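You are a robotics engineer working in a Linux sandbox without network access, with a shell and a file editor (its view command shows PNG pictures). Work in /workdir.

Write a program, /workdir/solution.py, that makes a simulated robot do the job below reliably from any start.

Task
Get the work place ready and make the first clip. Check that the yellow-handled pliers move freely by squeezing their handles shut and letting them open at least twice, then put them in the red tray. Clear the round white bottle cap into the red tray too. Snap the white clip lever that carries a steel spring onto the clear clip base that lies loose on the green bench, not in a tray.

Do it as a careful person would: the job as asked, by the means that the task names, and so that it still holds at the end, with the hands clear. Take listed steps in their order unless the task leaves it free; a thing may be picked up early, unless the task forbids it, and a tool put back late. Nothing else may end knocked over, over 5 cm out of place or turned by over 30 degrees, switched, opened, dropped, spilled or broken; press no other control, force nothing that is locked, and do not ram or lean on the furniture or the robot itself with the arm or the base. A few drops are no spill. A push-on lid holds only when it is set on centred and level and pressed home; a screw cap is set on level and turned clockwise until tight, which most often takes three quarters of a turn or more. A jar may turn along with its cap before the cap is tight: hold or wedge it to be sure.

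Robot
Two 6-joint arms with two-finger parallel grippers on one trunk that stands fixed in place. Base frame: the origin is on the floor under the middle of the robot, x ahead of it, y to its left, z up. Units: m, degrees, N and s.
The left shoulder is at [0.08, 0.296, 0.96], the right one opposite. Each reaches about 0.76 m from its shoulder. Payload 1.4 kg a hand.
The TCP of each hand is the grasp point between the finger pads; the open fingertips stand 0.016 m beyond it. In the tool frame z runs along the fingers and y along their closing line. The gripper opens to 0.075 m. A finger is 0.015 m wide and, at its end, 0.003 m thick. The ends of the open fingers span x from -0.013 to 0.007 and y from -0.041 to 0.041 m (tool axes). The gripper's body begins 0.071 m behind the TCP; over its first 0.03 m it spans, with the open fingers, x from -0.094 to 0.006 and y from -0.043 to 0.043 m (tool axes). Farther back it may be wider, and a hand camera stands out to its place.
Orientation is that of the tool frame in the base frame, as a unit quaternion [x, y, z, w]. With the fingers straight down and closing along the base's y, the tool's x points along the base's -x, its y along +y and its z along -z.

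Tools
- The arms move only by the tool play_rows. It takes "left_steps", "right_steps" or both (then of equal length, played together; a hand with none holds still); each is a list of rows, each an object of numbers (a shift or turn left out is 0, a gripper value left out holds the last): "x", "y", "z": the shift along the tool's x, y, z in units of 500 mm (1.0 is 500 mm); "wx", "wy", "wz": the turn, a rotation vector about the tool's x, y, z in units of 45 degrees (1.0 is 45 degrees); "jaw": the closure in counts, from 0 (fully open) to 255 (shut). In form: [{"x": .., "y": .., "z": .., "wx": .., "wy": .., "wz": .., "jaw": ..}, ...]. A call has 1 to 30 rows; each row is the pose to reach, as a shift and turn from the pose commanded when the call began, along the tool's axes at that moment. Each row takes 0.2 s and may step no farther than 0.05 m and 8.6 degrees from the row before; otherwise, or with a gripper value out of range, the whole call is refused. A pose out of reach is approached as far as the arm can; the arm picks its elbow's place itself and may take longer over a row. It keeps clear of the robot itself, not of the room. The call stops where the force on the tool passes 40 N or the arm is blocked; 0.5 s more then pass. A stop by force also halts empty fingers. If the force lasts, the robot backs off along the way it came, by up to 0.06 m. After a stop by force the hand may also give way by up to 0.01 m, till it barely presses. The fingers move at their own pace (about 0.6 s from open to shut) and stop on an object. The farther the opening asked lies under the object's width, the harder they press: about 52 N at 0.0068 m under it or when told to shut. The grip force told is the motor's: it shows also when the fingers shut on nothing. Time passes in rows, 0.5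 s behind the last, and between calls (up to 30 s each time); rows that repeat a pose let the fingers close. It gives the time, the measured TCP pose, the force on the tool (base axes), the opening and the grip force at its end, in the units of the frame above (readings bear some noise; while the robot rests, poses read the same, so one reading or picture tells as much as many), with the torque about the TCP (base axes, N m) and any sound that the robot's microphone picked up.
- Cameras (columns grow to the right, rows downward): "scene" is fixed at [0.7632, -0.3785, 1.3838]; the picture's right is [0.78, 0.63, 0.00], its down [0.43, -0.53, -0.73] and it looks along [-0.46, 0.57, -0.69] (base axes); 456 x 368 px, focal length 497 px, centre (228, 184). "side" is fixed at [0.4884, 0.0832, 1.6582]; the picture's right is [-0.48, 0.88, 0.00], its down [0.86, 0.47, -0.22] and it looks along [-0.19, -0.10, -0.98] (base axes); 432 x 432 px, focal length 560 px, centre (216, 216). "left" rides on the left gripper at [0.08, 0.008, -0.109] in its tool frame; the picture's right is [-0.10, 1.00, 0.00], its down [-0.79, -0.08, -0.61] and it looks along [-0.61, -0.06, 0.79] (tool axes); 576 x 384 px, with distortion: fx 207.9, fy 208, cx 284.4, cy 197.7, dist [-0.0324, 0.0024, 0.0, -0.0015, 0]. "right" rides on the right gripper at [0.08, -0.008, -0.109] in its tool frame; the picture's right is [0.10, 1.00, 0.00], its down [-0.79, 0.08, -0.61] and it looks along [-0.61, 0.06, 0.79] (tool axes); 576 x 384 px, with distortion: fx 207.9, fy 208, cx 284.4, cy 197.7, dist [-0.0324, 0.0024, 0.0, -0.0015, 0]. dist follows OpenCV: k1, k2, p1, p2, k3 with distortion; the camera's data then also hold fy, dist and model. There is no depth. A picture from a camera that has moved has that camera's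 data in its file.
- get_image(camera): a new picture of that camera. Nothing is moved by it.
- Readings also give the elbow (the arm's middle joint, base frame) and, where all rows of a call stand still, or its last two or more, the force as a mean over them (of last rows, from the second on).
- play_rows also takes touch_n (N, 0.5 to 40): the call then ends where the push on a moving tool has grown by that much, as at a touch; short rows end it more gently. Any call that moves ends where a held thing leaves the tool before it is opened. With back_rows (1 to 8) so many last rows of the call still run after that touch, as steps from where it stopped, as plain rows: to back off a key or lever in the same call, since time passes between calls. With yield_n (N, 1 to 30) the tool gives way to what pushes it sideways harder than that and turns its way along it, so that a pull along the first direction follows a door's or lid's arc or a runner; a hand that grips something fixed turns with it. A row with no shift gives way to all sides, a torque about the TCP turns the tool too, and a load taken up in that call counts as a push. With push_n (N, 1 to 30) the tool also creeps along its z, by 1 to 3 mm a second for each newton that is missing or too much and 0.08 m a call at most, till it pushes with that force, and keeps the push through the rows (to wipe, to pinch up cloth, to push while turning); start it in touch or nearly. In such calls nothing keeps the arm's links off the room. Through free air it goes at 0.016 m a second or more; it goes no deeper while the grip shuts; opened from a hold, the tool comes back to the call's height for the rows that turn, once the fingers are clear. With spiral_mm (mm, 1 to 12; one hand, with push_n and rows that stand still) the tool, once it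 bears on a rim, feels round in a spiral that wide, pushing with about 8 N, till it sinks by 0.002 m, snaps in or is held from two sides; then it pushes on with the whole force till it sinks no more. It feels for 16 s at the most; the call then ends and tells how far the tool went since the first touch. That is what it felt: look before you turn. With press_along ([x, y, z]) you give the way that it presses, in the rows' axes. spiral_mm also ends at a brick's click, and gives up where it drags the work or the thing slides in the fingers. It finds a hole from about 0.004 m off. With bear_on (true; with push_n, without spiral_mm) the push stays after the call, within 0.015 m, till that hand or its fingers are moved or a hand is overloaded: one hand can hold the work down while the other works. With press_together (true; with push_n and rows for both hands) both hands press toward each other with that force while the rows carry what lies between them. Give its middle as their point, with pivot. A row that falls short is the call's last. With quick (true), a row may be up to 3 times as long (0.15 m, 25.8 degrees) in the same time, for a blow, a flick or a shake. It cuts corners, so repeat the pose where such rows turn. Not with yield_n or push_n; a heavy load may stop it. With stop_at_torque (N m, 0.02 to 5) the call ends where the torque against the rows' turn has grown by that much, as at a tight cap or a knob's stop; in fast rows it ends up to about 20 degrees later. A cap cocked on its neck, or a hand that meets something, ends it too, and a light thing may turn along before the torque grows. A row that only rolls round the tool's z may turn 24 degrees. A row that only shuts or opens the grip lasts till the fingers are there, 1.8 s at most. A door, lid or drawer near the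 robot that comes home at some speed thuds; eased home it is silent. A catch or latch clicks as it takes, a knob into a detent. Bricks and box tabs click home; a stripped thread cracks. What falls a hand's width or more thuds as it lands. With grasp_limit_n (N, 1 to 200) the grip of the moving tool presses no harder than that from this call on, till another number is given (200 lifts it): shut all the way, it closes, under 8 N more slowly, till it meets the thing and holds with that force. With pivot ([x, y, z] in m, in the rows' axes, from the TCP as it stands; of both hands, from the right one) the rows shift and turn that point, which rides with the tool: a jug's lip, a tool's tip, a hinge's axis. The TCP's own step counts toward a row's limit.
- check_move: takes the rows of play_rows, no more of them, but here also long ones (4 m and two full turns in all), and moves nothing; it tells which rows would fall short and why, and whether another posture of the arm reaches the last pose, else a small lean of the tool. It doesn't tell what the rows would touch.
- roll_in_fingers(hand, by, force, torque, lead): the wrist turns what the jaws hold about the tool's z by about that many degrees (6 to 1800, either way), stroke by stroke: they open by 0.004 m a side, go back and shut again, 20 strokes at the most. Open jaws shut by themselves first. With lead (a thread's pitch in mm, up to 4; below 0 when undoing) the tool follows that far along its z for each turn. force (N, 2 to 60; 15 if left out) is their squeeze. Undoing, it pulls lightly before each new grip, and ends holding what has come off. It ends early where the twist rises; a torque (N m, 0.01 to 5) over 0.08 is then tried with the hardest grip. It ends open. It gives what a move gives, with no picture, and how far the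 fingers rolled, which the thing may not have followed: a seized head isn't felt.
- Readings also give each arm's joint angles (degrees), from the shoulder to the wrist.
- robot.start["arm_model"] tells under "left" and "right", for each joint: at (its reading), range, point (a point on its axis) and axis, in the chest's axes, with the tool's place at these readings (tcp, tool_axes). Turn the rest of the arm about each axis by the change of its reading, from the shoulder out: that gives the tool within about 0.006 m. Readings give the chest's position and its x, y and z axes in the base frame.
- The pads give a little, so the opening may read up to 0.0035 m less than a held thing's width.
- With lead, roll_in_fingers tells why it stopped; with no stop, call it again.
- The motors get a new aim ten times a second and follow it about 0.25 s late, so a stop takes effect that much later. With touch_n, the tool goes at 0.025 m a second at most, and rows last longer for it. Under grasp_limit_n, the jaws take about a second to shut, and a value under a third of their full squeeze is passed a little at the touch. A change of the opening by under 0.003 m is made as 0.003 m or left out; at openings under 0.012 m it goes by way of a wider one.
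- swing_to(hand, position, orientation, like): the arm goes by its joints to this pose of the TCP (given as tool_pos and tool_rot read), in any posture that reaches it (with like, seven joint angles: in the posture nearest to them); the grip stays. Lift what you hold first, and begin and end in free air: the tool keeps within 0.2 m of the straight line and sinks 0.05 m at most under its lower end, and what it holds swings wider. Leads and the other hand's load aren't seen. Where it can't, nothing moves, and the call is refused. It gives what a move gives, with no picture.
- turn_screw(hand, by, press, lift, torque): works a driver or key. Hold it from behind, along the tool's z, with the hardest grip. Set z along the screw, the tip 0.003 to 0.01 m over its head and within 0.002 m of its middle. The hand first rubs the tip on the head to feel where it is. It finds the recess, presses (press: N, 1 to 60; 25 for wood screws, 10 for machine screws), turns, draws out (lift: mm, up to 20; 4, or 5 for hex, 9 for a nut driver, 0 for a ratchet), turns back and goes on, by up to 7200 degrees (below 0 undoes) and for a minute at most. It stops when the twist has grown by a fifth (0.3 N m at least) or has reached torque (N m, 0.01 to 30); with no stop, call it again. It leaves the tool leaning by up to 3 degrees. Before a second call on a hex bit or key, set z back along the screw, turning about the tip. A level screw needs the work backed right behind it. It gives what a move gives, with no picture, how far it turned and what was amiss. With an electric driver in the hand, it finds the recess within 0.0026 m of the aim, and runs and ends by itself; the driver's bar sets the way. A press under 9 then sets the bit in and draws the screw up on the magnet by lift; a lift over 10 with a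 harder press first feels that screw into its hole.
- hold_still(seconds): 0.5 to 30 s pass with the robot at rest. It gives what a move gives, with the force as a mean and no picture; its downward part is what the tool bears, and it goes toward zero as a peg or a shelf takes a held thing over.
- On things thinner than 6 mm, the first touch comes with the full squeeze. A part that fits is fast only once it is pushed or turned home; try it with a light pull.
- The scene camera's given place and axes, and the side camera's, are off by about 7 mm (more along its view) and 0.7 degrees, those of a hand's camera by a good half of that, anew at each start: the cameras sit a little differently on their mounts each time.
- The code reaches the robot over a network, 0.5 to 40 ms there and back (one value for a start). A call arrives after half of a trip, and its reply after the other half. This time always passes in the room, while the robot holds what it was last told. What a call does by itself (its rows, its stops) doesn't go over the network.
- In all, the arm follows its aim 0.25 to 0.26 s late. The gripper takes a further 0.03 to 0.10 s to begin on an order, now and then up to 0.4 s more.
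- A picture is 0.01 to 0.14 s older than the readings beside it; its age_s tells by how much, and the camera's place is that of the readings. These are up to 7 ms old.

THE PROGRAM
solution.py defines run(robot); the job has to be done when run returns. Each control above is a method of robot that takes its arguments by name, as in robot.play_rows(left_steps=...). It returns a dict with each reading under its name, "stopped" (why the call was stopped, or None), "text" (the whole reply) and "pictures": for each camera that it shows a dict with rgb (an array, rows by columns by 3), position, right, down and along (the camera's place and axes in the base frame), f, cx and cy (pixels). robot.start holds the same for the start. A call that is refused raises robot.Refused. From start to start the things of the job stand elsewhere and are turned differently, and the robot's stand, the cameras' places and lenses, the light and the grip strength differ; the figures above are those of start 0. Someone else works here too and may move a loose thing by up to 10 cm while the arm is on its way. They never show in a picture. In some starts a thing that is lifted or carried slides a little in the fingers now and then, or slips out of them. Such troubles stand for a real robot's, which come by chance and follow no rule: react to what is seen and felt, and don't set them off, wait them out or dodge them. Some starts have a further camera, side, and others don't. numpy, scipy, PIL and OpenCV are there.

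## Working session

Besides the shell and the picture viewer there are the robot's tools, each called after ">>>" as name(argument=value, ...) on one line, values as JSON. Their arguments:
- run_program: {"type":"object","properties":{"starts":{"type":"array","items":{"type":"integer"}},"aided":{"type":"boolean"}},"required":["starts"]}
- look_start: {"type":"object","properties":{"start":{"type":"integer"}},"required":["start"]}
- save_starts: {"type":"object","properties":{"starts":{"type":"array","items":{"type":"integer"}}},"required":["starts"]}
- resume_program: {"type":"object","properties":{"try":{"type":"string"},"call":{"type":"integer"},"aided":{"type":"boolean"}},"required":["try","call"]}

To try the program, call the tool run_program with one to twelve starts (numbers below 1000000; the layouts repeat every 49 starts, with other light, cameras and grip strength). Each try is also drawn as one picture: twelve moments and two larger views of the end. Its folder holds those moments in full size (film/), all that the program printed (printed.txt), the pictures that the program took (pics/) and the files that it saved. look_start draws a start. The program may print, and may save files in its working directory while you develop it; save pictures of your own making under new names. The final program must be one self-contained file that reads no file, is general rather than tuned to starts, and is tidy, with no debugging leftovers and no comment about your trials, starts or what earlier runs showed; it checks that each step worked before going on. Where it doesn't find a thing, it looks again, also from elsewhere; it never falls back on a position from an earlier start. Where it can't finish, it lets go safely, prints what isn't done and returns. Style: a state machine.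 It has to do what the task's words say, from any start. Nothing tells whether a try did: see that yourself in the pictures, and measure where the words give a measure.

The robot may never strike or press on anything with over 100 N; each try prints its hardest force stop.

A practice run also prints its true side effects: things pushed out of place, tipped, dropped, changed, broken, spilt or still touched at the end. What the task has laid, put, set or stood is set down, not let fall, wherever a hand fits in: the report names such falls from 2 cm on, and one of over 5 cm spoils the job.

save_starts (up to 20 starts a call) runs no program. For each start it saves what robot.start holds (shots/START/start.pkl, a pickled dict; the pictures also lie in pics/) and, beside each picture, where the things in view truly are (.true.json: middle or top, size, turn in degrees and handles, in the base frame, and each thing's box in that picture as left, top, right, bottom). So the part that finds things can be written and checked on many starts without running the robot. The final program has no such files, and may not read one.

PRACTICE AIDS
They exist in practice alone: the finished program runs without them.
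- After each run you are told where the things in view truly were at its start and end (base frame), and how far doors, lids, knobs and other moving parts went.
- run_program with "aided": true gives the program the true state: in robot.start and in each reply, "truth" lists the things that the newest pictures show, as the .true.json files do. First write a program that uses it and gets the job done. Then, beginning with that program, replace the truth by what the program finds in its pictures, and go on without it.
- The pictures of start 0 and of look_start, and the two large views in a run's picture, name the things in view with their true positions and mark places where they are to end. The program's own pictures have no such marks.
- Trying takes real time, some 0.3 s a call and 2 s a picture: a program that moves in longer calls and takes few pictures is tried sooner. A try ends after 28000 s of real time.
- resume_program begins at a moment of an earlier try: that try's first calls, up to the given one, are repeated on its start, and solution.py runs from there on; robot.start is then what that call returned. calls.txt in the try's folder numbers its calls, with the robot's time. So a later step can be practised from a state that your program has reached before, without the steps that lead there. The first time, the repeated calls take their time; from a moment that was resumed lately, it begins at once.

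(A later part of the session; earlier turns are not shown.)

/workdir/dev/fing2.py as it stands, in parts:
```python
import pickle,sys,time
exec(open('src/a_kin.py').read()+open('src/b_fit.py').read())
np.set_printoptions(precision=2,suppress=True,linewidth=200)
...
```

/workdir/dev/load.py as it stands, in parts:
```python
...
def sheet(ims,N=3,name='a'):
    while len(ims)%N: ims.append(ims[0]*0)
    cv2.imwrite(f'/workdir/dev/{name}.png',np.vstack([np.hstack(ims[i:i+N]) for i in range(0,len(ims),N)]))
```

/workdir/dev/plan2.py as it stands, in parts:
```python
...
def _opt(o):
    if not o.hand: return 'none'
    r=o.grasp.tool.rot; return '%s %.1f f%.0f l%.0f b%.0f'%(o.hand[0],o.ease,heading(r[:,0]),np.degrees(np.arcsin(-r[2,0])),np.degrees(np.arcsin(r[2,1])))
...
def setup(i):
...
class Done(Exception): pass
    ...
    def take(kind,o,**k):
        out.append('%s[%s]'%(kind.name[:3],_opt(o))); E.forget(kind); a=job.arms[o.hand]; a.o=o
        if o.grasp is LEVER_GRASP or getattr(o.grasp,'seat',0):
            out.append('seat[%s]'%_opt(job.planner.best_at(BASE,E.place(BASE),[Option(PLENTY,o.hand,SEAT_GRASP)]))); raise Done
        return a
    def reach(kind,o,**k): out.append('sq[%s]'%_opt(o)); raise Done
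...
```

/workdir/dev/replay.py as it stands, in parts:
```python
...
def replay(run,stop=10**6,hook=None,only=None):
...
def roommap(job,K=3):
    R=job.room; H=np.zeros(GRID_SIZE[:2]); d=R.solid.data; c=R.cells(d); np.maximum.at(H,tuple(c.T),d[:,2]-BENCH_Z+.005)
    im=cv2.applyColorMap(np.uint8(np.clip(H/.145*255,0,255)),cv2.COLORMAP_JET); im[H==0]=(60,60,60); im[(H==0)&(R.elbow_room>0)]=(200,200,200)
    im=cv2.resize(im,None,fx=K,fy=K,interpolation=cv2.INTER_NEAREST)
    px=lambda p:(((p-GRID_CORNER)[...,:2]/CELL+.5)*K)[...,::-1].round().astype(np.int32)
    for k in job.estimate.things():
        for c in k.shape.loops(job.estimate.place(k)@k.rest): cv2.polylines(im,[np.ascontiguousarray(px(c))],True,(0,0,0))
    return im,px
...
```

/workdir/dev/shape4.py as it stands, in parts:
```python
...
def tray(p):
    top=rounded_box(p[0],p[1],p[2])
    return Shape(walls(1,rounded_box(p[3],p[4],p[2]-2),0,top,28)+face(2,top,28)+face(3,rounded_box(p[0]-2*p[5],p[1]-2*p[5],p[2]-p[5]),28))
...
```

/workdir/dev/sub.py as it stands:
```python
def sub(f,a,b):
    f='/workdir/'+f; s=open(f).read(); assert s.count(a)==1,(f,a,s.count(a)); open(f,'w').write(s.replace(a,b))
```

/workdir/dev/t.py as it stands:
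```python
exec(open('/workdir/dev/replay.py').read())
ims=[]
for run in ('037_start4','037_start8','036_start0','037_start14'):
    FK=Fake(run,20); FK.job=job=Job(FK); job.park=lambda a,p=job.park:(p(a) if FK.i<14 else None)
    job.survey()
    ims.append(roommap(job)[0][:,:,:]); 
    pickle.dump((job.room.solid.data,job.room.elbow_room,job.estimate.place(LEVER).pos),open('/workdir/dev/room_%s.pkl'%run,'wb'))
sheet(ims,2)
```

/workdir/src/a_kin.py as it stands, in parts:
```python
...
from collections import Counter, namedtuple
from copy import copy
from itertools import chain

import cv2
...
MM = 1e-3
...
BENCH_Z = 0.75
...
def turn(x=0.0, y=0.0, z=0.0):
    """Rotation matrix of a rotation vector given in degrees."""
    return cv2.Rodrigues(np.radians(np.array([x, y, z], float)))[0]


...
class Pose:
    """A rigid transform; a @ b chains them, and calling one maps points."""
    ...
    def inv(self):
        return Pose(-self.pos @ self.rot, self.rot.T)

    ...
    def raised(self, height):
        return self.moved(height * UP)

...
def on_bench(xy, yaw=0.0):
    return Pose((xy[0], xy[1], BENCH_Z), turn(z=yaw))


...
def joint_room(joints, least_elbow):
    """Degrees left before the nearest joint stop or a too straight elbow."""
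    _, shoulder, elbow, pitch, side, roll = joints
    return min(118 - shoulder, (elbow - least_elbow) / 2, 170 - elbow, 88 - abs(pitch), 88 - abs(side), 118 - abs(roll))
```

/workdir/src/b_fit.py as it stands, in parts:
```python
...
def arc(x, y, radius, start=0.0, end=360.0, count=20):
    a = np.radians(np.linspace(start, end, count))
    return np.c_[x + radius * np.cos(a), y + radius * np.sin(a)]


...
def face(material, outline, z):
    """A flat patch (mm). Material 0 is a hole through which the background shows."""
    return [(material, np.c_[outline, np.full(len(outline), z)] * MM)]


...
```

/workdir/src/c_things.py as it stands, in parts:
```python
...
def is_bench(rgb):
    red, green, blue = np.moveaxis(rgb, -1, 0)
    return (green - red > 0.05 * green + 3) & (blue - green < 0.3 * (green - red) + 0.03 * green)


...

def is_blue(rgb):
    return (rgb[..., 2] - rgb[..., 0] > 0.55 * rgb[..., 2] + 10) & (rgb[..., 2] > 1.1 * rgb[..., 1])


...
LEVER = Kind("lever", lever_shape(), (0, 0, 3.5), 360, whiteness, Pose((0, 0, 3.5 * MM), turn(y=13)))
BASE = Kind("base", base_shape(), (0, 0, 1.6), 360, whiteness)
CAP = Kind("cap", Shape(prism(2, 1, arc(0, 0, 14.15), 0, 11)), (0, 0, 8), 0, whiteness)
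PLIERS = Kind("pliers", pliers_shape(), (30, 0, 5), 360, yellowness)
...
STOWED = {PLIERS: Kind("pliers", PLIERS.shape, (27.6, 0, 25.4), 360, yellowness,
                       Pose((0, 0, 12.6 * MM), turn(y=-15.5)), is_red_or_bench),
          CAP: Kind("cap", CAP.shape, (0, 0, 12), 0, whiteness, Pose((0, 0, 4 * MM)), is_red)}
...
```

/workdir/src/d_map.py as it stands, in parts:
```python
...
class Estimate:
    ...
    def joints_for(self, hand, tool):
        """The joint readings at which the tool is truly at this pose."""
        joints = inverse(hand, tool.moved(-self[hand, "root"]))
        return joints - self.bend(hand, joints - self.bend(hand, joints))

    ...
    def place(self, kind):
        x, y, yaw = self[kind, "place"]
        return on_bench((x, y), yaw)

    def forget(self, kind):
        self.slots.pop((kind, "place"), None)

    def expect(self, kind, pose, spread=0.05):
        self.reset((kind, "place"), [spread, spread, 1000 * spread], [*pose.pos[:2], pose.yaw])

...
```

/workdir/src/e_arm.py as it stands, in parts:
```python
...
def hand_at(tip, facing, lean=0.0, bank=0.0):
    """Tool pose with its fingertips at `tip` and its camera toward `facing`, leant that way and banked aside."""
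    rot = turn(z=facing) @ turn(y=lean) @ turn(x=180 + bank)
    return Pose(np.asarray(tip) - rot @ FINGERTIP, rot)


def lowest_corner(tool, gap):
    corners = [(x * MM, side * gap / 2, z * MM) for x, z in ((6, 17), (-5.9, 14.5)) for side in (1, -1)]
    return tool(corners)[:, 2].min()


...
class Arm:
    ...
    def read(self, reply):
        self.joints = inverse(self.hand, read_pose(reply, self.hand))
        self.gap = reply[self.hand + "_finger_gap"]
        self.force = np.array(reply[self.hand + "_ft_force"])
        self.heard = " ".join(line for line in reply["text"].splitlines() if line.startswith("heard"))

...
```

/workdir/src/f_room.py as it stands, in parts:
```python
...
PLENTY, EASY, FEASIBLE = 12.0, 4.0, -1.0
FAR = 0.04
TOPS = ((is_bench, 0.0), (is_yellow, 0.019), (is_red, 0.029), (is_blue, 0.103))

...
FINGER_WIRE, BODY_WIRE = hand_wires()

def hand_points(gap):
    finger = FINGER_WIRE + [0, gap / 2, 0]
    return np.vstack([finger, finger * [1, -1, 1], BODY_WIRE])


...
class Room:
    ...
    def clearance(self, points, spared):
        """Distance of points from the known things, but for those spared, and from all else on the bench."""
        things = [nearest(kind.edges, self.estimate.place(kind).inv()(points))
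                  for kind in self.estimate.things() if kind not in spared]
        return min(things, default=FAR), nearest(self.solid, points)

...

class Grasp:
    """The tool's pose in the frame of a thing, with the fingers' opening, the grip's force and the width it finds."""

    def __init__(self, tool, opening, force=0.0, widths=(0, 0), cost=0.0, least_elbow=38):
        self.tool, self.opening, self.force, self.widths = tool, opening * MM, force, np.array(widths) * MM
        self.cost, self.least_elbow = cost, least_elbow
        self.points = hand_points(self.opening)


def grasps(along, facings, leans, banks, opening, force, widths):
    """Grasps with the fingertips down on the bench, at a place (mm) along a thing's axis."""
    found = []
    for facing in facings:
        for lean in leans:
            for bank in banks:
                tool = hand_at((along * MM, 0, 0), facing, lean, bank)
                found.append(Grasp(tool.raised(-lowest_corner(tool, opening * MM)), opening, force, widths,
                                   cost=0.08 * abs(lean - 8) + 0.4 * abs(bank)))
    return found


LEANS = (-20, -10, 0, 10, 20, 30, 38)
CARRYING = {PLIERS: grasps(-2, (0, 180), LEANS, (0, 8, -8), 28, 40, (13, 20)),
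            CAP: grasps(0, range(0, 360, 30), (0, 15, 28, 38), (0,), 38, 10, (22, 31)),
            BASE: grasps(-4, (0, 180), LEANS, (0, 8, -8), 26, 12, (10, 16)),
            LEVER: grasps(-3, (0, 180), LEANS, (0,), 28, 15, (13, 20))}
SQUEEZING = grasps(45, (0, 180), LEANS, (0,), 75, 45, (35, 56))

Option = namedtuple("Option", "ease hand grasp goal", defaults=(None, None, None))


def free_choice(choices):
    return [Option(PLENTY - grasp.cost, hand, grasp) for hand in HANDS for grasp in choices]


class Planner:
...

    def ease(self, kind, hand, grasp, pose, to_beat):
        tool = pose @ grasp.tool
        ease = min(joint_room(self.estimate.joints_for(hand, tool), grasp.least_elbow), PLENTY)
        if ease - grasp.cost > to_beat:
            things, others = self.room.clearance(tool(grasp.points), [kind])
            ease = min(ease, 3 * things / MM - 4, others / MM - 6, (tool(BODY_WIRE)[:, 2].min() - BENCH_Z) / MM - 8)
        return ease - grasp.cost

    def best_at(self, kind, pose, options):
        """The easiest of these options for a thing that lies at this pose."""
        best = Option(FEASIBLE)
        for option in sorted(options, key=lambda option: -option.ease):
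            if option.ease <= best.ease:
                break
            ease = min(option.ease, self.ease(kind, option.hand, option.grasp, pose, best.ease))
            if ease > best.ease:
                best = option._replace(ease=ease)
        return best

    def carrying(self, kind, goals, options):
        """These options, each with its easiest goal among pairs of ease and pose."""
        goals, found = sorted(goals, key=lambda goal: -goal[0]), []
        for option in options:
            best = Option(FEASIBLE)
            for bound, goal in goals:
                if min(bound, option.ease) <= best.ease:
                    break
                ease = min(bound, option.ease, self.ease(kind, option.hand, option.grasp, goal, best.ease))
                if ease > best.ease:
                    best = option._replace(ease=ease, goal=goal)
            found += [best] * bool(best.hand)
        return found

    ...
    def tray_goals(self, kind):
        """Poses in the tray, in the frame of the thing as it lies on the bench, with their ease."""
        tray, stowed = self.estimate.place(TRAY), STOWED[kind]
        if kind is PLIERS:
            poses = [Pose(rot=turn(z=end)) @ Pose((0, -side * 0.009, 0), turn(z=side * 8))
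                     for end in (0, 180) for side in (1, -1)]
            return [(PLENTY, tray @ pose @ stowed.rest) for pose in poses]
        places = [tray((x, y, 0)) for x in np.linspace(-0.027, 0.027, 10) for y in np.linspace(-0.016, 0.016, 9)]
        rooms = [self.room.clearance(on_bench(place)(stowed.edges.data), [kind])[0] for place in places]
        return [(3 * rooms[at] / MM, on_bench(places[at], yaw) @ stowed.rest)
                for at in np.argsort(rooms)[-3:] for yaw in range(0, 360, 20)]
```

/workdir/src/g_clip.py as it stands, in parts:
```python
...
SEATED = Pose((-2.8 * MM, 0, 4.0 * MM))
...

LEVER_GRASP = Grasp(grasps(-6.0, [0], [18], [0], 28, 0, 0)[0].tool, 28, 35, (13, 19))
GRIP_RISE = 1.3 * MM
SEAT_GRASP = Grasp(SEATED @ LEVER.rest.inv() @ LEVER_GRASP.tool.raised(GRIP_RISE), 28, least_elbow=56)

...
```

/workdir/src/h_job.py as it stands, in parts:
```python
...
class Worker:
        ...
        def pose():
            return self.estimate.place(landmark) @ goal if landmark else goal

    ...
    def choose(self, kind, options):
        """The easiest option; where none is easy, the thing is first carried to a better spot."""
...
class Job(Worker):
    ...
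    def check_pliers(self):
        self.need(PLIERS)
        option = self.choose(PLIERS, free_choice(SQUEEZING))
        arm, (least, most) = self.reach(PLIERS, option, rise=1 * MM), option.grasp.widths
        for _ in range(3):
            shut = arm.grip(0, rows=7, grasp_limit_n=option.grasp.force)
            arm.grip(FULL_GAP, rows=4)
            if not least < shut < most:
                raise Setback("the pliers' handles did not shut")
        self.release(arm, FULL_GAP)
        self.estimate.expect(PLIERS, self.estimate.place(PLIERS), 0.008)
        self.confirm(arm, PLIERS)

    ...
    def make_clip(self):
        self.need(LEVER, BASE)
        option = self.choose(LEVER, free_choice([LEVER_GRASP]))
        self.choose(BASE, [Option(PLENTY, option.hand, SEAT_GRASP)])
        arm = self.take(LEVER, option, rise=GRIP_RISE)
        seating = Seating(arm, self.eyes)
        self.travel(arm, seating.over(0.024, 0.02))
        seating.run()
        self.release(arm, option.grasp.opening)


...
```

View /workdir/dev/a.png

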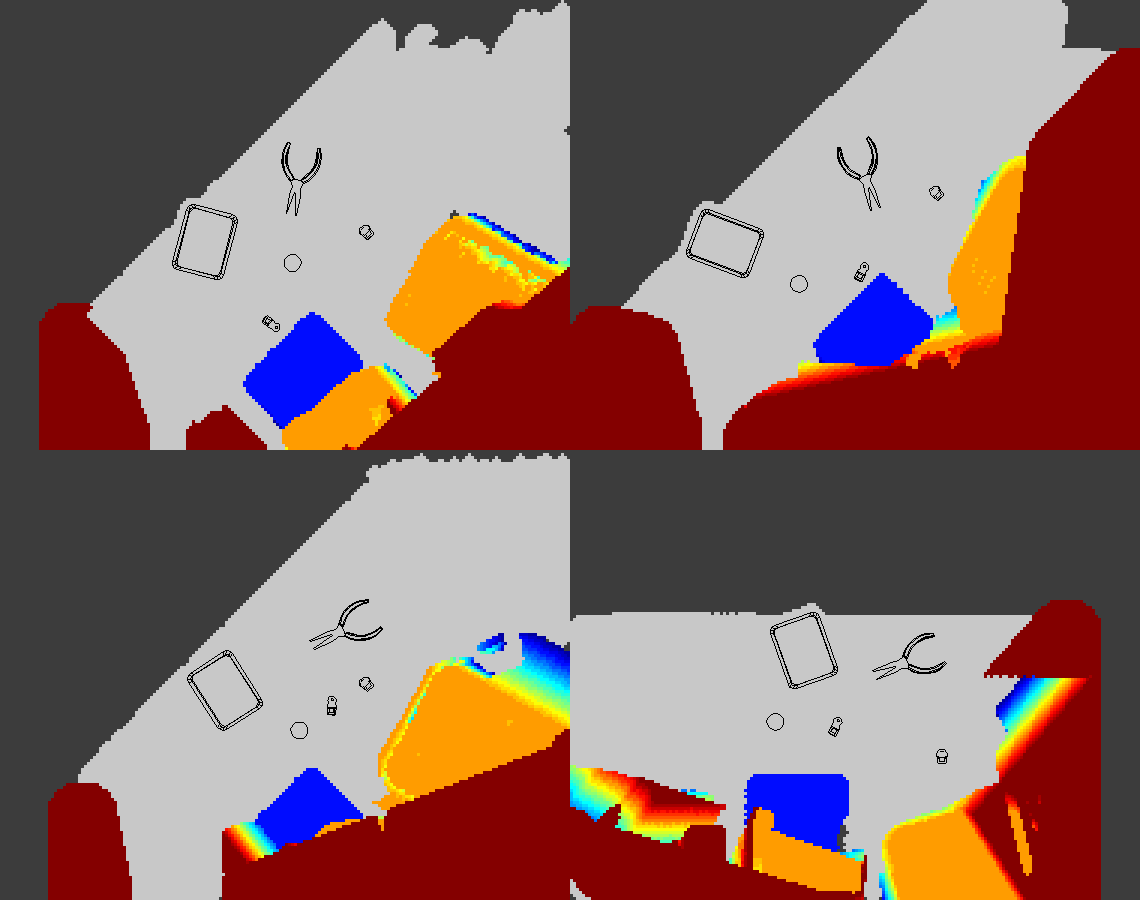

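View /workdir/dev/b.png

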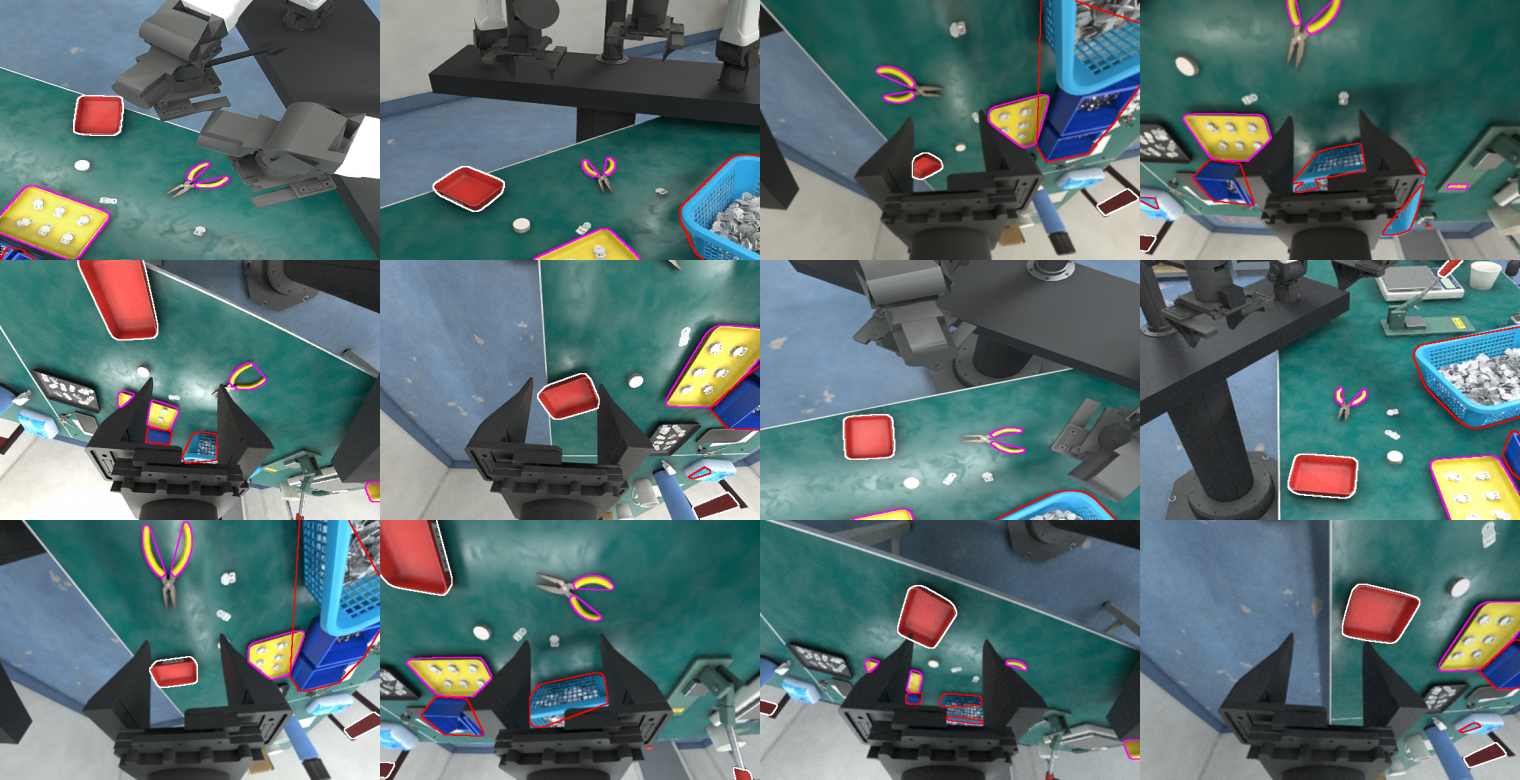

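```bash
cd /workdir; cat > dev/t2.py <<'E'
exec(open('/workdir/dev/sub.py').read())
sub('src/c_things.py','''    return (rgb[..., 2] - rgb[..., 0] > 0.55 * rgb[..., 2] + 10) & (rgb[..., 2] > 1.1 * rgb[..., 1])''','''    red, green, blue = np.moveaxis(rgb, -1, 0)
    return (blue - red > 0.55 * blue + 10) & (0.55 * blue < green) & (green < 0.9 * blue)''')
sub('src/c_things.py','def is_blue(','def is_light_blue(')
sub('src/f_room.py','(is_blue,','(is_light_blue,')
s=open('/workdir/src/f_room.py').read()
a=s.index('class Grasp:'); b=s.index('Option = namedtuple')
s=s[:a]+'''class Grasp:
    """The tool's pose in the frame of a thing, with the fingers' opening, the grip's force and the width it finds."""

    def __init__(self, tool, opening, force=0.0, widths=(0, 0), rise=0.5, cost=0.0, least_elbow=38):
        self.tool, self.force, self.cost, self.least_elbow = tool, force, cost, least_elbow
        self.opening, self.widths, self.rise = opening * MM, np.array(widths) * MM, rise * MM
        self.letting_go = self.opening - 4 * MM

    def turned(self, yaw):
        other = copy(self)
        other.tool = Pose(rot=turn(z=yaw)) @ self.tool
        return other


def grasps(along, facings, leans, banks, opening, force, widths, rise=0.5, cost=0.0):
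    """Grasps at a place (mm) along a thing's axis, with the fingertips a little (mm) off the bench."""
    found = []
    for facing, lean, bank in product(facings, leans, banks):
        tool = hand_at((along * MM, 0, 0), facing, lean, bank)
        found.append(Grasp(tool.raised(rise * MM - lowest_corner(tool, opening * MM)), opening, force, widths, rise,
                           cost + 0.06 * abs(lean - 8) + 0.3 * abs(bank)))
    return found


LEANS = (-28, -20, -10, 0, 10, 20, 30, 38)
CARRYING = {PLIERS: grasps(-2, (0, 180), LEANS, (0, 8, -8), 28, 40, (13, 20)),
            CAP: grasps(0, range(0, 360, 20), (-28, -15, 0, 12, 24, 36), (0,), 38, 10, (22, 31), rise=2.5),
            BASE: grasps(-4, (0, 180), LEANS, (0, 8, -8), 26, 12, (10, 16)),
            LEVER: grasps(-3, (0, 180), LEANS, (0,), 28, 15, (13, 20))}
SQUEEZING = grasps(45, (0, 180), LEANS, (0,), 75, 45, (35, 56), rise=1.0)

'''+s[b:]
s=s.replace('''
    def turned(self, yaw):
        other = copy(self)
        other.tool = Pose(rot=turn(z=yaw)) @ self.tool
        return other
''','')
open('/workdir/src/f_room.py','w').write(s)
sub('src/a_kin.py','import chain','import chain, product')
sub('src/a_kin.py','from copy import copy\n','from copy import copy\nfrom functools import lru_cache\n')
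sub('src/f_room.py','def hand_points(gap):','@lru_cache(maxsize=32)\ndef hand_points(gap):')
sub('src/f_room.py','''    def ease(self, kind, hand, grasp, pose, to_beat):
        tool = pose @ grasp.tool
        ease = min(joint_room(self.estimate.joints_for(hand, tool), grasp.least_elbow), PLENTY)
        if ease - grasp.cost > to_beat:
            things, others = self.room.clearance(tool(grasp.points), [kind])
''','''    def ease(self, kind, option, pose, gap, to_beat):
        grasp, tool = option.grasp, pose @ option.grasp.tool
        ease = min(joint_room(self.estimate.joints_for(option.hand, tool), grasp.least_elbow), PLENTY)
        if ease - grasp.cost > to_beat:
            things, others = self.room.clearance(tool(hand_points(gap)), [kind])
''')
sub('src/f_room.py','self.ease(kind, option.hand, option.grasp, pose, best.ease)','self.ease(kind, option, pose, option.grasp.opening, best.ease)')
sub('src/f_room.py','self.ease(kind, option.hand, option.grasp, goal, best.ease)','self.ease(kind, option, goal, option.grasp.letting_go, best.ease)')
sub('src/f_room.py','Pose((0, -side * 0.009, 0), turn(z=side * 8))','Pose((0, -side * 0.012, 0), turn(z=side * 11))')
sub('src/f_room.py','''        places = [tray((x, y, 0)) for x in np.linspace(-0.027, 0.027, 10) for y in np.linspace(-0.016, 0.016, 9)]
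        rooms = [self.room.clearance(on_bench(place)(stowed.edges.data), [kind])[0] for place in places]
        return [(3 * rooms[at] / MM, on_bench(places[at], yaw) @ stowed.rest)
                for at in np.argsort(rooms)[-3:] for yaw in range(0, 360, 20)]''','''        column = np.vstack([face(1, arc(0, 0, 14.15), z)[0][1] for z in range(5, 45, 4)])
        goals = []
        for x in np.linspace(-0.024, 0.024, 9):
            room, y = max((self.room.clearance(tray(column + (x, y, 0)), [kind])[0], y) for y in np.arange(-18, 19) * MM)
            goals += [(3 * room / MM - 4, on_bench(tray((x, y, 0)), yaw) @ stowed.rest) for yaw in range(0, 360, 20)]
        return goals''')
sub('src/g_clip.py','''LEVER_GRASP = Grasp(grasps(-6.0, [0], [18], [0], 28, 0, 0)[0].tool, 28, 35, (13, 19))
GRIP_RISE = 1.3 * MM
SEAT_GRASP = Grasp(SEATED @ LEVER.rest.inv() @ LEVER_GRASP.tool.raised(GRIP_RISE), 28, least_elbow=56)''','''LEVER_GRASP, = grasps(-7.0, [0], [18], [0], 28, 35, (13, 19), rise=1.3)
SEAT_GRASP = Grasp(SEATED @ LEVER.rest.inv() @ LEVER_GRASP.tool, 28, least_elbow=56)''')
sub('src/h_job.py','self.take(LEVER, option, rise=GRIP_RISE)','self.take(LEVER, option)')
sub('src/h_job.py','self.reach(PLIERS, option, rise=1 * MM)','self.reach(PLIERS, option)')
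E
python3 dev/t2.py; python3 dev/t.py; cat > dev/why.py <<'E'
__name__='x'; exec(open('/workdir/dev/plan2.py').read())
def why(job,kind,options,pose,n=6,gap=None):
    E=job.estimate; rows=[]
    for o in options:
        tool=pose@o.grasp.tool; q=E.joints_for(o.hand,tool); th,ot=job.room.clearance(tool(hand_points(gap or o.grasp.opening)),[kind])
        f=[joint_room(q,o.grasp.least_elbow),3*th/MM-4,ot/MM-6,(tool(BODY_WIRE)[:,2].min()-BENCH_Z)/MM-8]
        rows.append((min(f)-o.grasp.cost,o,f,q))
    for e,o,f,q in sorted(rows,key=lambda r:-r[0])[:n]: print('   ',_opt(o._replace(ease=e)),np.round(f,1),q.round())
E
python3 dev/plan2.py 0 4 5 8 9 13 16 19 22 27 30 31 45
```

```text
0 sq[l 11.9 f0 l10 b0] pli[r 8.9 f180 l20 b-8] >tray cap[l 8.0 f0 l24 b0] >tray bas[l 11.1 f0 l20 b0] >449,100 lev[l 9.9 f0 l18 b0] seat[l 12.0 f0 l5 b0] 15s
4 sq[l 11.9 f0 l10 b0] pli[r 10.7 f0 l30 b0] >tray cap[l 10.5 f-140 l24 b0] >500,25 cap[r 11.0 f0 l24 b0] >tray FAIL(the base cannot be reached) 17s
5 sq[r 11.9 f0 l10 b0] pli[r 9.8 f180 l10 b0] >tray cap[r 4.5 f-20 l36 b0] >tray bas[l 10.9 f0 l-10 b0] >375,150 lev[l 9.9 f0 l18 b0] seat[l 12.0 f0 l5 b0] 7s
8 sq[l 11.9 f0 l10 b0] pli[r 11.3 f0 l20 b0] >tray cap[r 5.6 f-140 l24 b0] >tray FAIL(the base cannot be reached) 12s
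9 sq[l 11.9 f0 l10 b0] pli[r 11.5 f180 l-0 b0] >tray cap[r 5.3 f140 l36 b0] >tray bas[r 10.7 f0 l30 b0] >425,50 lev[l 9.9 f0 l18 b0] seat[l 12.0 f0 l5 b0] 13s
13 sq[l 11.3 f180 l20 b0] pli[r 10.2 f0 l38 b0] >tray cap[r 7.3 f-160 l36 b0] >tray bas[l 5.7 f180 l10 b-8] >449,100 lev[l 9.9 f0 l18 b0] seat[l 12.0 f0 l5 b0] 13s
16 sq[l 11.9 f0 l10 b0] pli[r 7.6 f180 l20 b-8] >tray cap[r 3.7 f-160 l36 b0] >tray FAIL(the base cannot be reached) 10s
19 sq[l 11.9 f180 l10 b0] pli[l 2.0 f180 l30 b-7] >tray FAIL(the cap cannot be reached) bas[l 10.2 f180 l38 b0] >449,100 lev[l 9.9 f0 l18 b0] seat[l 12.0 f0 l5 b0] 11s
22 sq[r 11.3 f180 l20 b0] pli[r 6.9 f180 l30 b-7] >tray cap[r 3.7 f-60 l36 b0] >tray lev[l 9.9 f0 l18 b0] seat[l 5.2 f0 l5 b0] 10s
27 sq[l 11.9 f180 l10 b0] pli[r 8.9 f180 l20 b-8] >tray cap[r 3.8 f20 l36 b0] >tray bas[l 11.3 f0 l20 b0] >400,150 lev[l 9.9 f0 l18 b0] seat[l 12.0 f0 l5 b0] 12s
30 sq[l 11.9 f0 l10 b0] pli[r 11.5 f180 l-0 b0] >tray cap[r 3.7 f120 l36 b0] >tray bas[l 9.5 f0 l10 b8] >400,150 lev[l 9.9 f0 l18 b0] seat[l 12.0 f0 l5 b0] 15s
31 sq[l 11.9 f0 l10 b0] pli[r 8.9 f0 l38 b0] >tray FAIL(the cap cannot be reached) bas[l 10.7 f0 l30 b0] >449,100 lev[l 6.9 f0 l18 b0] seat[l 12.0 f0 l5 b0] 13s
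45 sq[l 11.9 f0 l10 b0] pli[r 8.5 f0 l-0 b-8] >tray FAIL(the cap cannot be reached) bas[l 6.8 f0 l-0 b8] >425,75 lev[l 9.9 f0 l18 b0] seat[l 12.0 f0 l5 b0] 13s
```

```bash
cd /workdir; cat > dev/t3.py <<'E'
exec(open('/workdir/dev/why.py').read())
ims=[]
exec(open('/workdir/dev/replay.py').read().split('def roommap')[1].split('def with_down')[0].join(['def roommap','']))
for i,k in ((19,CAP),(31,CAP),(45,CAP),(4,BASE),(8,BASE),(16,BASE)):
    job=setup(i); E=job.estimate
    o=job.choose(PLIERS,job.planner.carrying(PLIERS,job.planner.tray_goals(PLIERS),free_choice(CARRYING[PLIERS])))
    E.forget(PLIERS); E.expect(STOWED[PLIERS],o.goal@STOWED[PLIERS].rest.inv())
    if k is BASE: E.forget(CAP)
    print(i,k.name); why(job,k,free_choice(CARRYING[k]),E.place(k),4)
    if k is BASE:
        print('  ends'); why(job,k,free_choice(grasps(0,(90,270),LEANS,(0,5,-5),42,12,(28,33))),E.place(k),3)
        print('  obl'); why(job,k,free_choice(grasps(-4,(15,-15,165,195),LEANS,(0,8,-8,14,-14),24,12,(28,33))),E.place(k),3)
    ims.append(roommap(job)[0][130:450,60:450])
sheet(ims,3)
E
python3 dev/t3.py
```

```text
19 cap
    l -2.4 f80 l12 b0 [-2.1 38.9 23.5 80.6] [ -28.   75.   34.   76.  -11. -115.]
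    l -2.4 f100 l12 b0 [-2.1 48.  23.  80.6] [-28.  75.  34.  72. -12. -95.]
    l -2.4 f120 l12 b0 [-2.1 28.  16.  80.6] [-28.  75.  34.  68. -12. -75.]
    l -2.4 f140 l12 b0 [-2.1  5.5 11.4 80.6] [-28.  75.  34.  64. -10. -54.]
31 cap
    l -2.4 f0 l12 b0 [ -2.1 116.    3.2  80.6] [-28.  76.  34.  60.   6.  29.]
    l -2.4 f20 l12 b0 [ -2.1 116.    7.6  80.6] [-28.  76.  34.  63.   9.  49.]
    l -2.4 f40 l12 b0 [ -2.1 116.    7.2  80.6] [-28.  76.  34.  66.  11.  69.]
    l -2.4 f60 l12 b0 [ -2.1 116.    9.   80.6] [-28.  76.  34.  71.  12.  89.]
45 cap
    l -2.4 f40 l12 b0 [ -2.1 116.    2.7  80.6] [-32.  76.  34.  76.  11. 118.]
    l -2.4 f-140 l12 b0 [ -2.1 105.6   4.3  80.6] [-33.  76.  34.  65. -11. -61.]
    l -2.4 f-120 l12 b0 [ -2.1 108.    1.2  80.6] [-33.  76.  34.  62.  -8. -41.]
    l -2.4 f-100 l12 b0 [ -2.1 116.   -1.6  80.6] [-33.  76.  34.  59.  -5. -22.]
4 base
    l -2.3 f0 l10 b0 [ -2.1 116.   17.9  79.2] [-28.  75.  34.  72. -10. -98.]
    l -2.3 f180 l10 b0 [ -2.1 116.   12.   79.2] [-26.  75.  34.  69.  10.  80.]
    r -2.3 f180 l10 b0 [ -2.1 116.   12.   79.2] [28. 75. 34. 62.  4. 26.]
    l -2.6 f0 l-0 b0 [ -2.1 116.   20.6  80.5] [-31.  76.  34.  70.  -0. -95.]
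  ends
    l -2.3 f90 l10 b0 [ -2.1 116.   -1.3  79.2] [-27.  75.  34.  61.  -2.  -9.]
    r -2.3 f90 l10 b0 [ -2.1 116.   -1.3  79.2] [ 27.  75.  34.  66.  -9. -62.]
    r -2.6 f-90 l-0 b0 [ -2.1 116.   -1.3  80.5] [ 31.  76.  34.  70.  -0. 113.]
  obl
    l -2.3 f15 l10 b0 [ -2.1 116.   14.2  79.2] [-28.  75.  34.  70. -10. -83.]
    l -2.3 f-15 l10 b0 [ -2.1 116.   17.5  79.2] [ -28.   75.   34.   75.   -9. -113.]
    l -2.3 f165 l10 b0 [ -2.1 116.   12.9  79.2] [-26.  75.  34.  67.   9.  65.]
8 base
    l 0.3 f0 l38 b0 [ 24.6 111.9   2.1  20.5] [-29.  51.  87.   4.   2.   3.]
    l -0.4 f0 l38 b6 [ 23.8 116.    3.8  17.8] [-32.  52.  86.   6.  12.   6.]
    r -0.4 f0 l38 b6 [  8.1 116.    3.8  17.8] [ 40.  66.  54.  33. -30. -55.]
    l -0.7 f0 l30 b0 [ 17.7 116.    0.6  39.9] [-29.  56.  73.  21.   2.   3.]
  ends
    r 6.6 f90 l38 b-4 [15.9 66.1  9.9 19.6] [32. 59. 70. 15. 15. 26.]
    r 6.4 f90 l38 b0 [13.1 59.6  8.2 20.5] [31. 62. 64. 21. 20. 28.]
    r 5.1 f90 l30 b-4 [  8.  111.4   8.6  38.9] [33. 66. 54. 32. 11. 27.]
  obl
    l 1.7 f15 l38 b0 [ 23.4 116.    3.5  20.5] [-31.  52.  85.   7.  13.  17.]
    r 1.7 f15 l38 b0 [  6.4 116.    3.5  20.5] [ 40.  68.  51.  34. -28. -43.]
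    l 1.0 f15 l38 b6 [ 20.5 116.    5.2  17.7] [-34.  54.  79.  14.  22.  20.]
16 base
    r -2.3 f0 l10 b0 [ -2.1 116.    1.4  79.2] [35. 75. 34. 68.  9. 71.]
    l -2.6 f180 l-0 b0 [ -2.1 116.    5.1  80.5] [-26.  76.  34.  71.   0. -47.]
    r -2.6 f180 l-0 b0 [ -2.1 116.    5.1  80.5] [  31.   76.   34.   70.   -0. -104.]
    r -2.9 f0 l20 b0 [ -2.1 116.   20.   62.8] [33. 75. 34. 65. 19. 73.]
  ends
    l 11.0 f-90 l38 b-4 [ 14.3 116.   34.   19.6] [-27.  61.  67.  20.  22.  36.]
    l 8.3 f-90 l38 b0 [ 10.1 116.   34.   20.5] [-29.  65.  58.  29.  26.  39.]
    l 4.1 f-90 l30 b-4 [  6.9 116.   32.5  38.9] [-26.  67.  52.  35.  16.  38.]
  obl
    l -1.7 f-165 l20 b13 [  3.3 116.   13.8  55.6] [-26.  70.  45.  42.   2. -30.]
    l -2.3 f-15 l10 b0 [ -2.1 116.    0.2  79.2] [-22.  75.  34.  76.   9. 114.]
    l -2.3 f-165 l10 b0 [ -2.1 116.    1.9  79.2] [-24.  75.  34.  63.  -6. -34.]
```

View /workdir/dev/a.png

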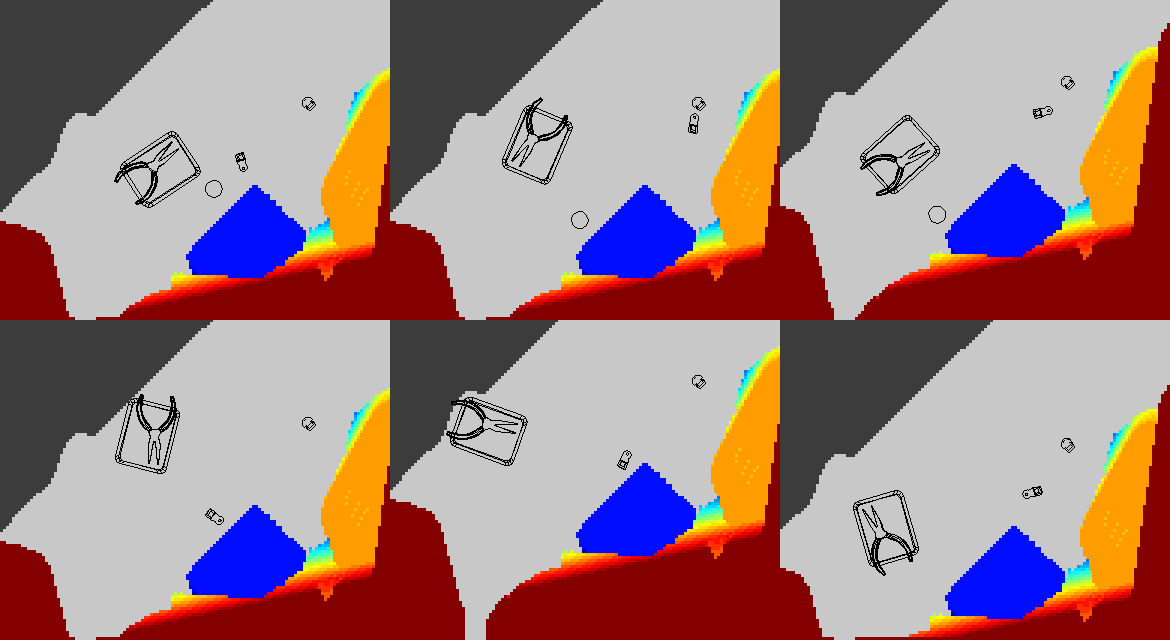

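```bash
cd /workdir; for r in 037_start5 037_start6 037_start7 036_start2; do echo == $r; grep -E "behind|lined|down \[|IN after|press" runs/$r/dbg.txt | cut -c1-110 | tail -19; done
```

```text
== 037_start5
[174] behind gap 14.3 held [ 7.1   0.23 14.44] q [-30.  33. 109.  33.  -7. -57.] T [-1.  1.  8.] -2 2|0
[185]   lined aim [-3.5  0. ] land [-2.68 -0.16] z 5.3 q 0.96
[188]   down [-3.61 -0.16  3.86] Fz 4.0 T [-3.  1.  4.] -2 1|1
[208]   lined aim [-0.5  0. ] land [-0.4  -0.16] z 4.6 q 0.95
[211]   down [-1.08 -0.62  3.49] Fz 3.3 T [-0. -0.  4.] -3 3|2
[240]   lined aim [-0.62  0.08] land [-1.22 -0.87] z 5.4 q 0.96
[243]   down [-1.18 -0.15  3.18] Fz 4.4 T [-1. -0.  3.] -2 6|0
[248]   lined aim [-0.48 -0.16] land [-0.45 -0.04] z 5.6 q 0.94
[251]   down [-1.54 -1.03  4.55] Fz 4.6 T [-1. -1.  4.] -3 6|0
[256] behind gap 14.2 held [ 6.48  0.18 14.35] q [-30.  34. 109.  33.  -7. -56.] T [-0.  2.  7.] -2 6|0
[275]   lined aim [-0.33  0.15] land [-0.29  0.37] z 4.9 q 0.95
[277]   IN after 4 [-0.07 -0.93  1.86]
[278]     press 5 z 1.3 Fz 3.3 gap 14.2 
[279]     press 9 z -0.0 Fz 8.3 gap 14.2 
[280]     press 13 z -0.9 Fz 12.0 gap 14.2 
[281]     press 16 z -2.0 Fz 15.1 gap 14.3 
[282]     press 19 z -2.6 Fz 18.4 gap 14.3 
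[283]     press 22 z -4.7 Fz 20.5 gap 14.3 heard: snap
[284]     press 2 z -1.8 Fz 3.6 gap 14.3 
== 037_start6
[297] behind gap 16.1 held [ 5.37 -0.06 14.52] q [ -42.   44.   91.   49.   -7. -105.] T [ 1. -0.  8.] 1 2|0
[302]   lined aim [-3.5  0. ] land [-3.3   0.24] z 8.4 q 0.95
[305]   down [-3.27 -2.27  4.04] Fz 3.5 T [-3. -2.  4.] 0 1|0
[318]   lined aim [-0.5  0. ] land [-0.53 -0.16] z 4.7 q 0.92
[320]   IN after 1 [-0.15  1.02  1.62]
[321]     press 5 z 1.1 Fz 4.8 gap 16.1 
[322]     press 9 z 0.4 Fz 9.5 gap 16.1 
[323]     press 13 z -0.1 Fz 12.5 gap 16.1 
[324]     press 16 z -1.4 Fz 15.3 gap 16.1 heard: snap
[325]     press 2 z 0.6 Fz 1.6 gap 16.1 
== 037_start7
[227] behind gap 14.3 held [ 6.59 -0.03 14.46] q [-24.  54.  72.  50.   3.  62.] T [ 4. -1.  7.] -1 3|0
[234]   lined aim [-3.5  0. ] land [-3.5   0.64] z 7.8 q 0.97
[238]   down [-4.43  0.9   3.81] Fz 2.0 T [-3.  1.  3.] -1 3|3
[260]   lined aim [-0.5  0. ] land [-0.34  0.11] z 5.6 q 0.97
[263]   down [-0.75  0.6   4.34] Fz 2.6 T [-0. -0.  4.] 1 2|4
[267]   lined aim [-0.62  0.08] land [-0.59  0.26] z 5.3 q 0.97
[270]   down [-1.55  1.49  4.  ] Fz 2.6 T [-0.  1.  4.] 1 2|1
[274]   lined aim [-0.48 -0.16] land [-0.63 -0.31] z 5.4 q 0.97
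[276]   IN after 3 [-0.01 -2.7   1.18]
[277]     press 5 z 0.5 Fz 4.2 gap 14.3 
[278]     press 9 z -0.7 Fz 8.7 gap 14.3 
[279]     press 13 z -2.2 Fz 12.4 gap 14.3 
[280]     press 16 z -4.4 Fz 14.2 gap 14.3 heard: snap
[281]     press 2 z -1.5 Fz 3.3 gap 14.3 
== 036_start2
[195] behind gap 16.8 held [ 4.17 -0.26 14.62] q [ -45.   50.   79.   53.   -7. -102.] T [-1. -0.  9.] 2 3|0
[202]   lined aim [-3.5  0. ] land [-3.39  0.02] z 6.8 q 0.98
[205]   down [-4.41  1.07  3.9 ] Fz 3.1 T [-5.  0.  4.] 2 3|2
[229]   lined aim [-0.5  0. ] land [-0.59  0.03] z 4.6 q 0.97
[232]   down [-1.08  1.71  4.01] Fz 2.3 T [-2.  2.  4.] 1 2|2
[240]   lined aim [-0.62  0.08] land [-0.57  0.08] z 5.0 q 0.97
[243]   down [-0.73  0.26  4.24] Fz 2.9 T [-2.  0.  3.] 0 2|2
[251]   lined aim [-0.48 -0.16] land [-0.67 -0.12] z 5.8 q 0.97
[254]   down [-1.   -0.19  4.2 ] Fz 3.1 T [-2. -0.  3.] 0 2|2
[260] behind gap 16.8 held [ 3.21 -0.27 14.69] q [ -45.   50.   79.   53.   -7. -103.] T [-2. -1.  9.] 1 3|0
[269]   lined aim [-0.33  0.15] land [-0.18  0.1 ] z 4.9 q 0.98
[271]   IN after 4 [-1.04  1.52  1.28]
[272]     press 5 z 1.0 Fz 5.8 gap 16.8 
[273]     press 9 z 0.1 Fz 7.4 gap 16.8 
[274]     press 13 z -0.7 Fz 11.8 gap 16.8 
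[275]     press 16 z -2.7 Fz 14.5 gap 16.8 heard: snap
[276]     press 2 z -0.4 Fz 2.1 gap 16.8 
```

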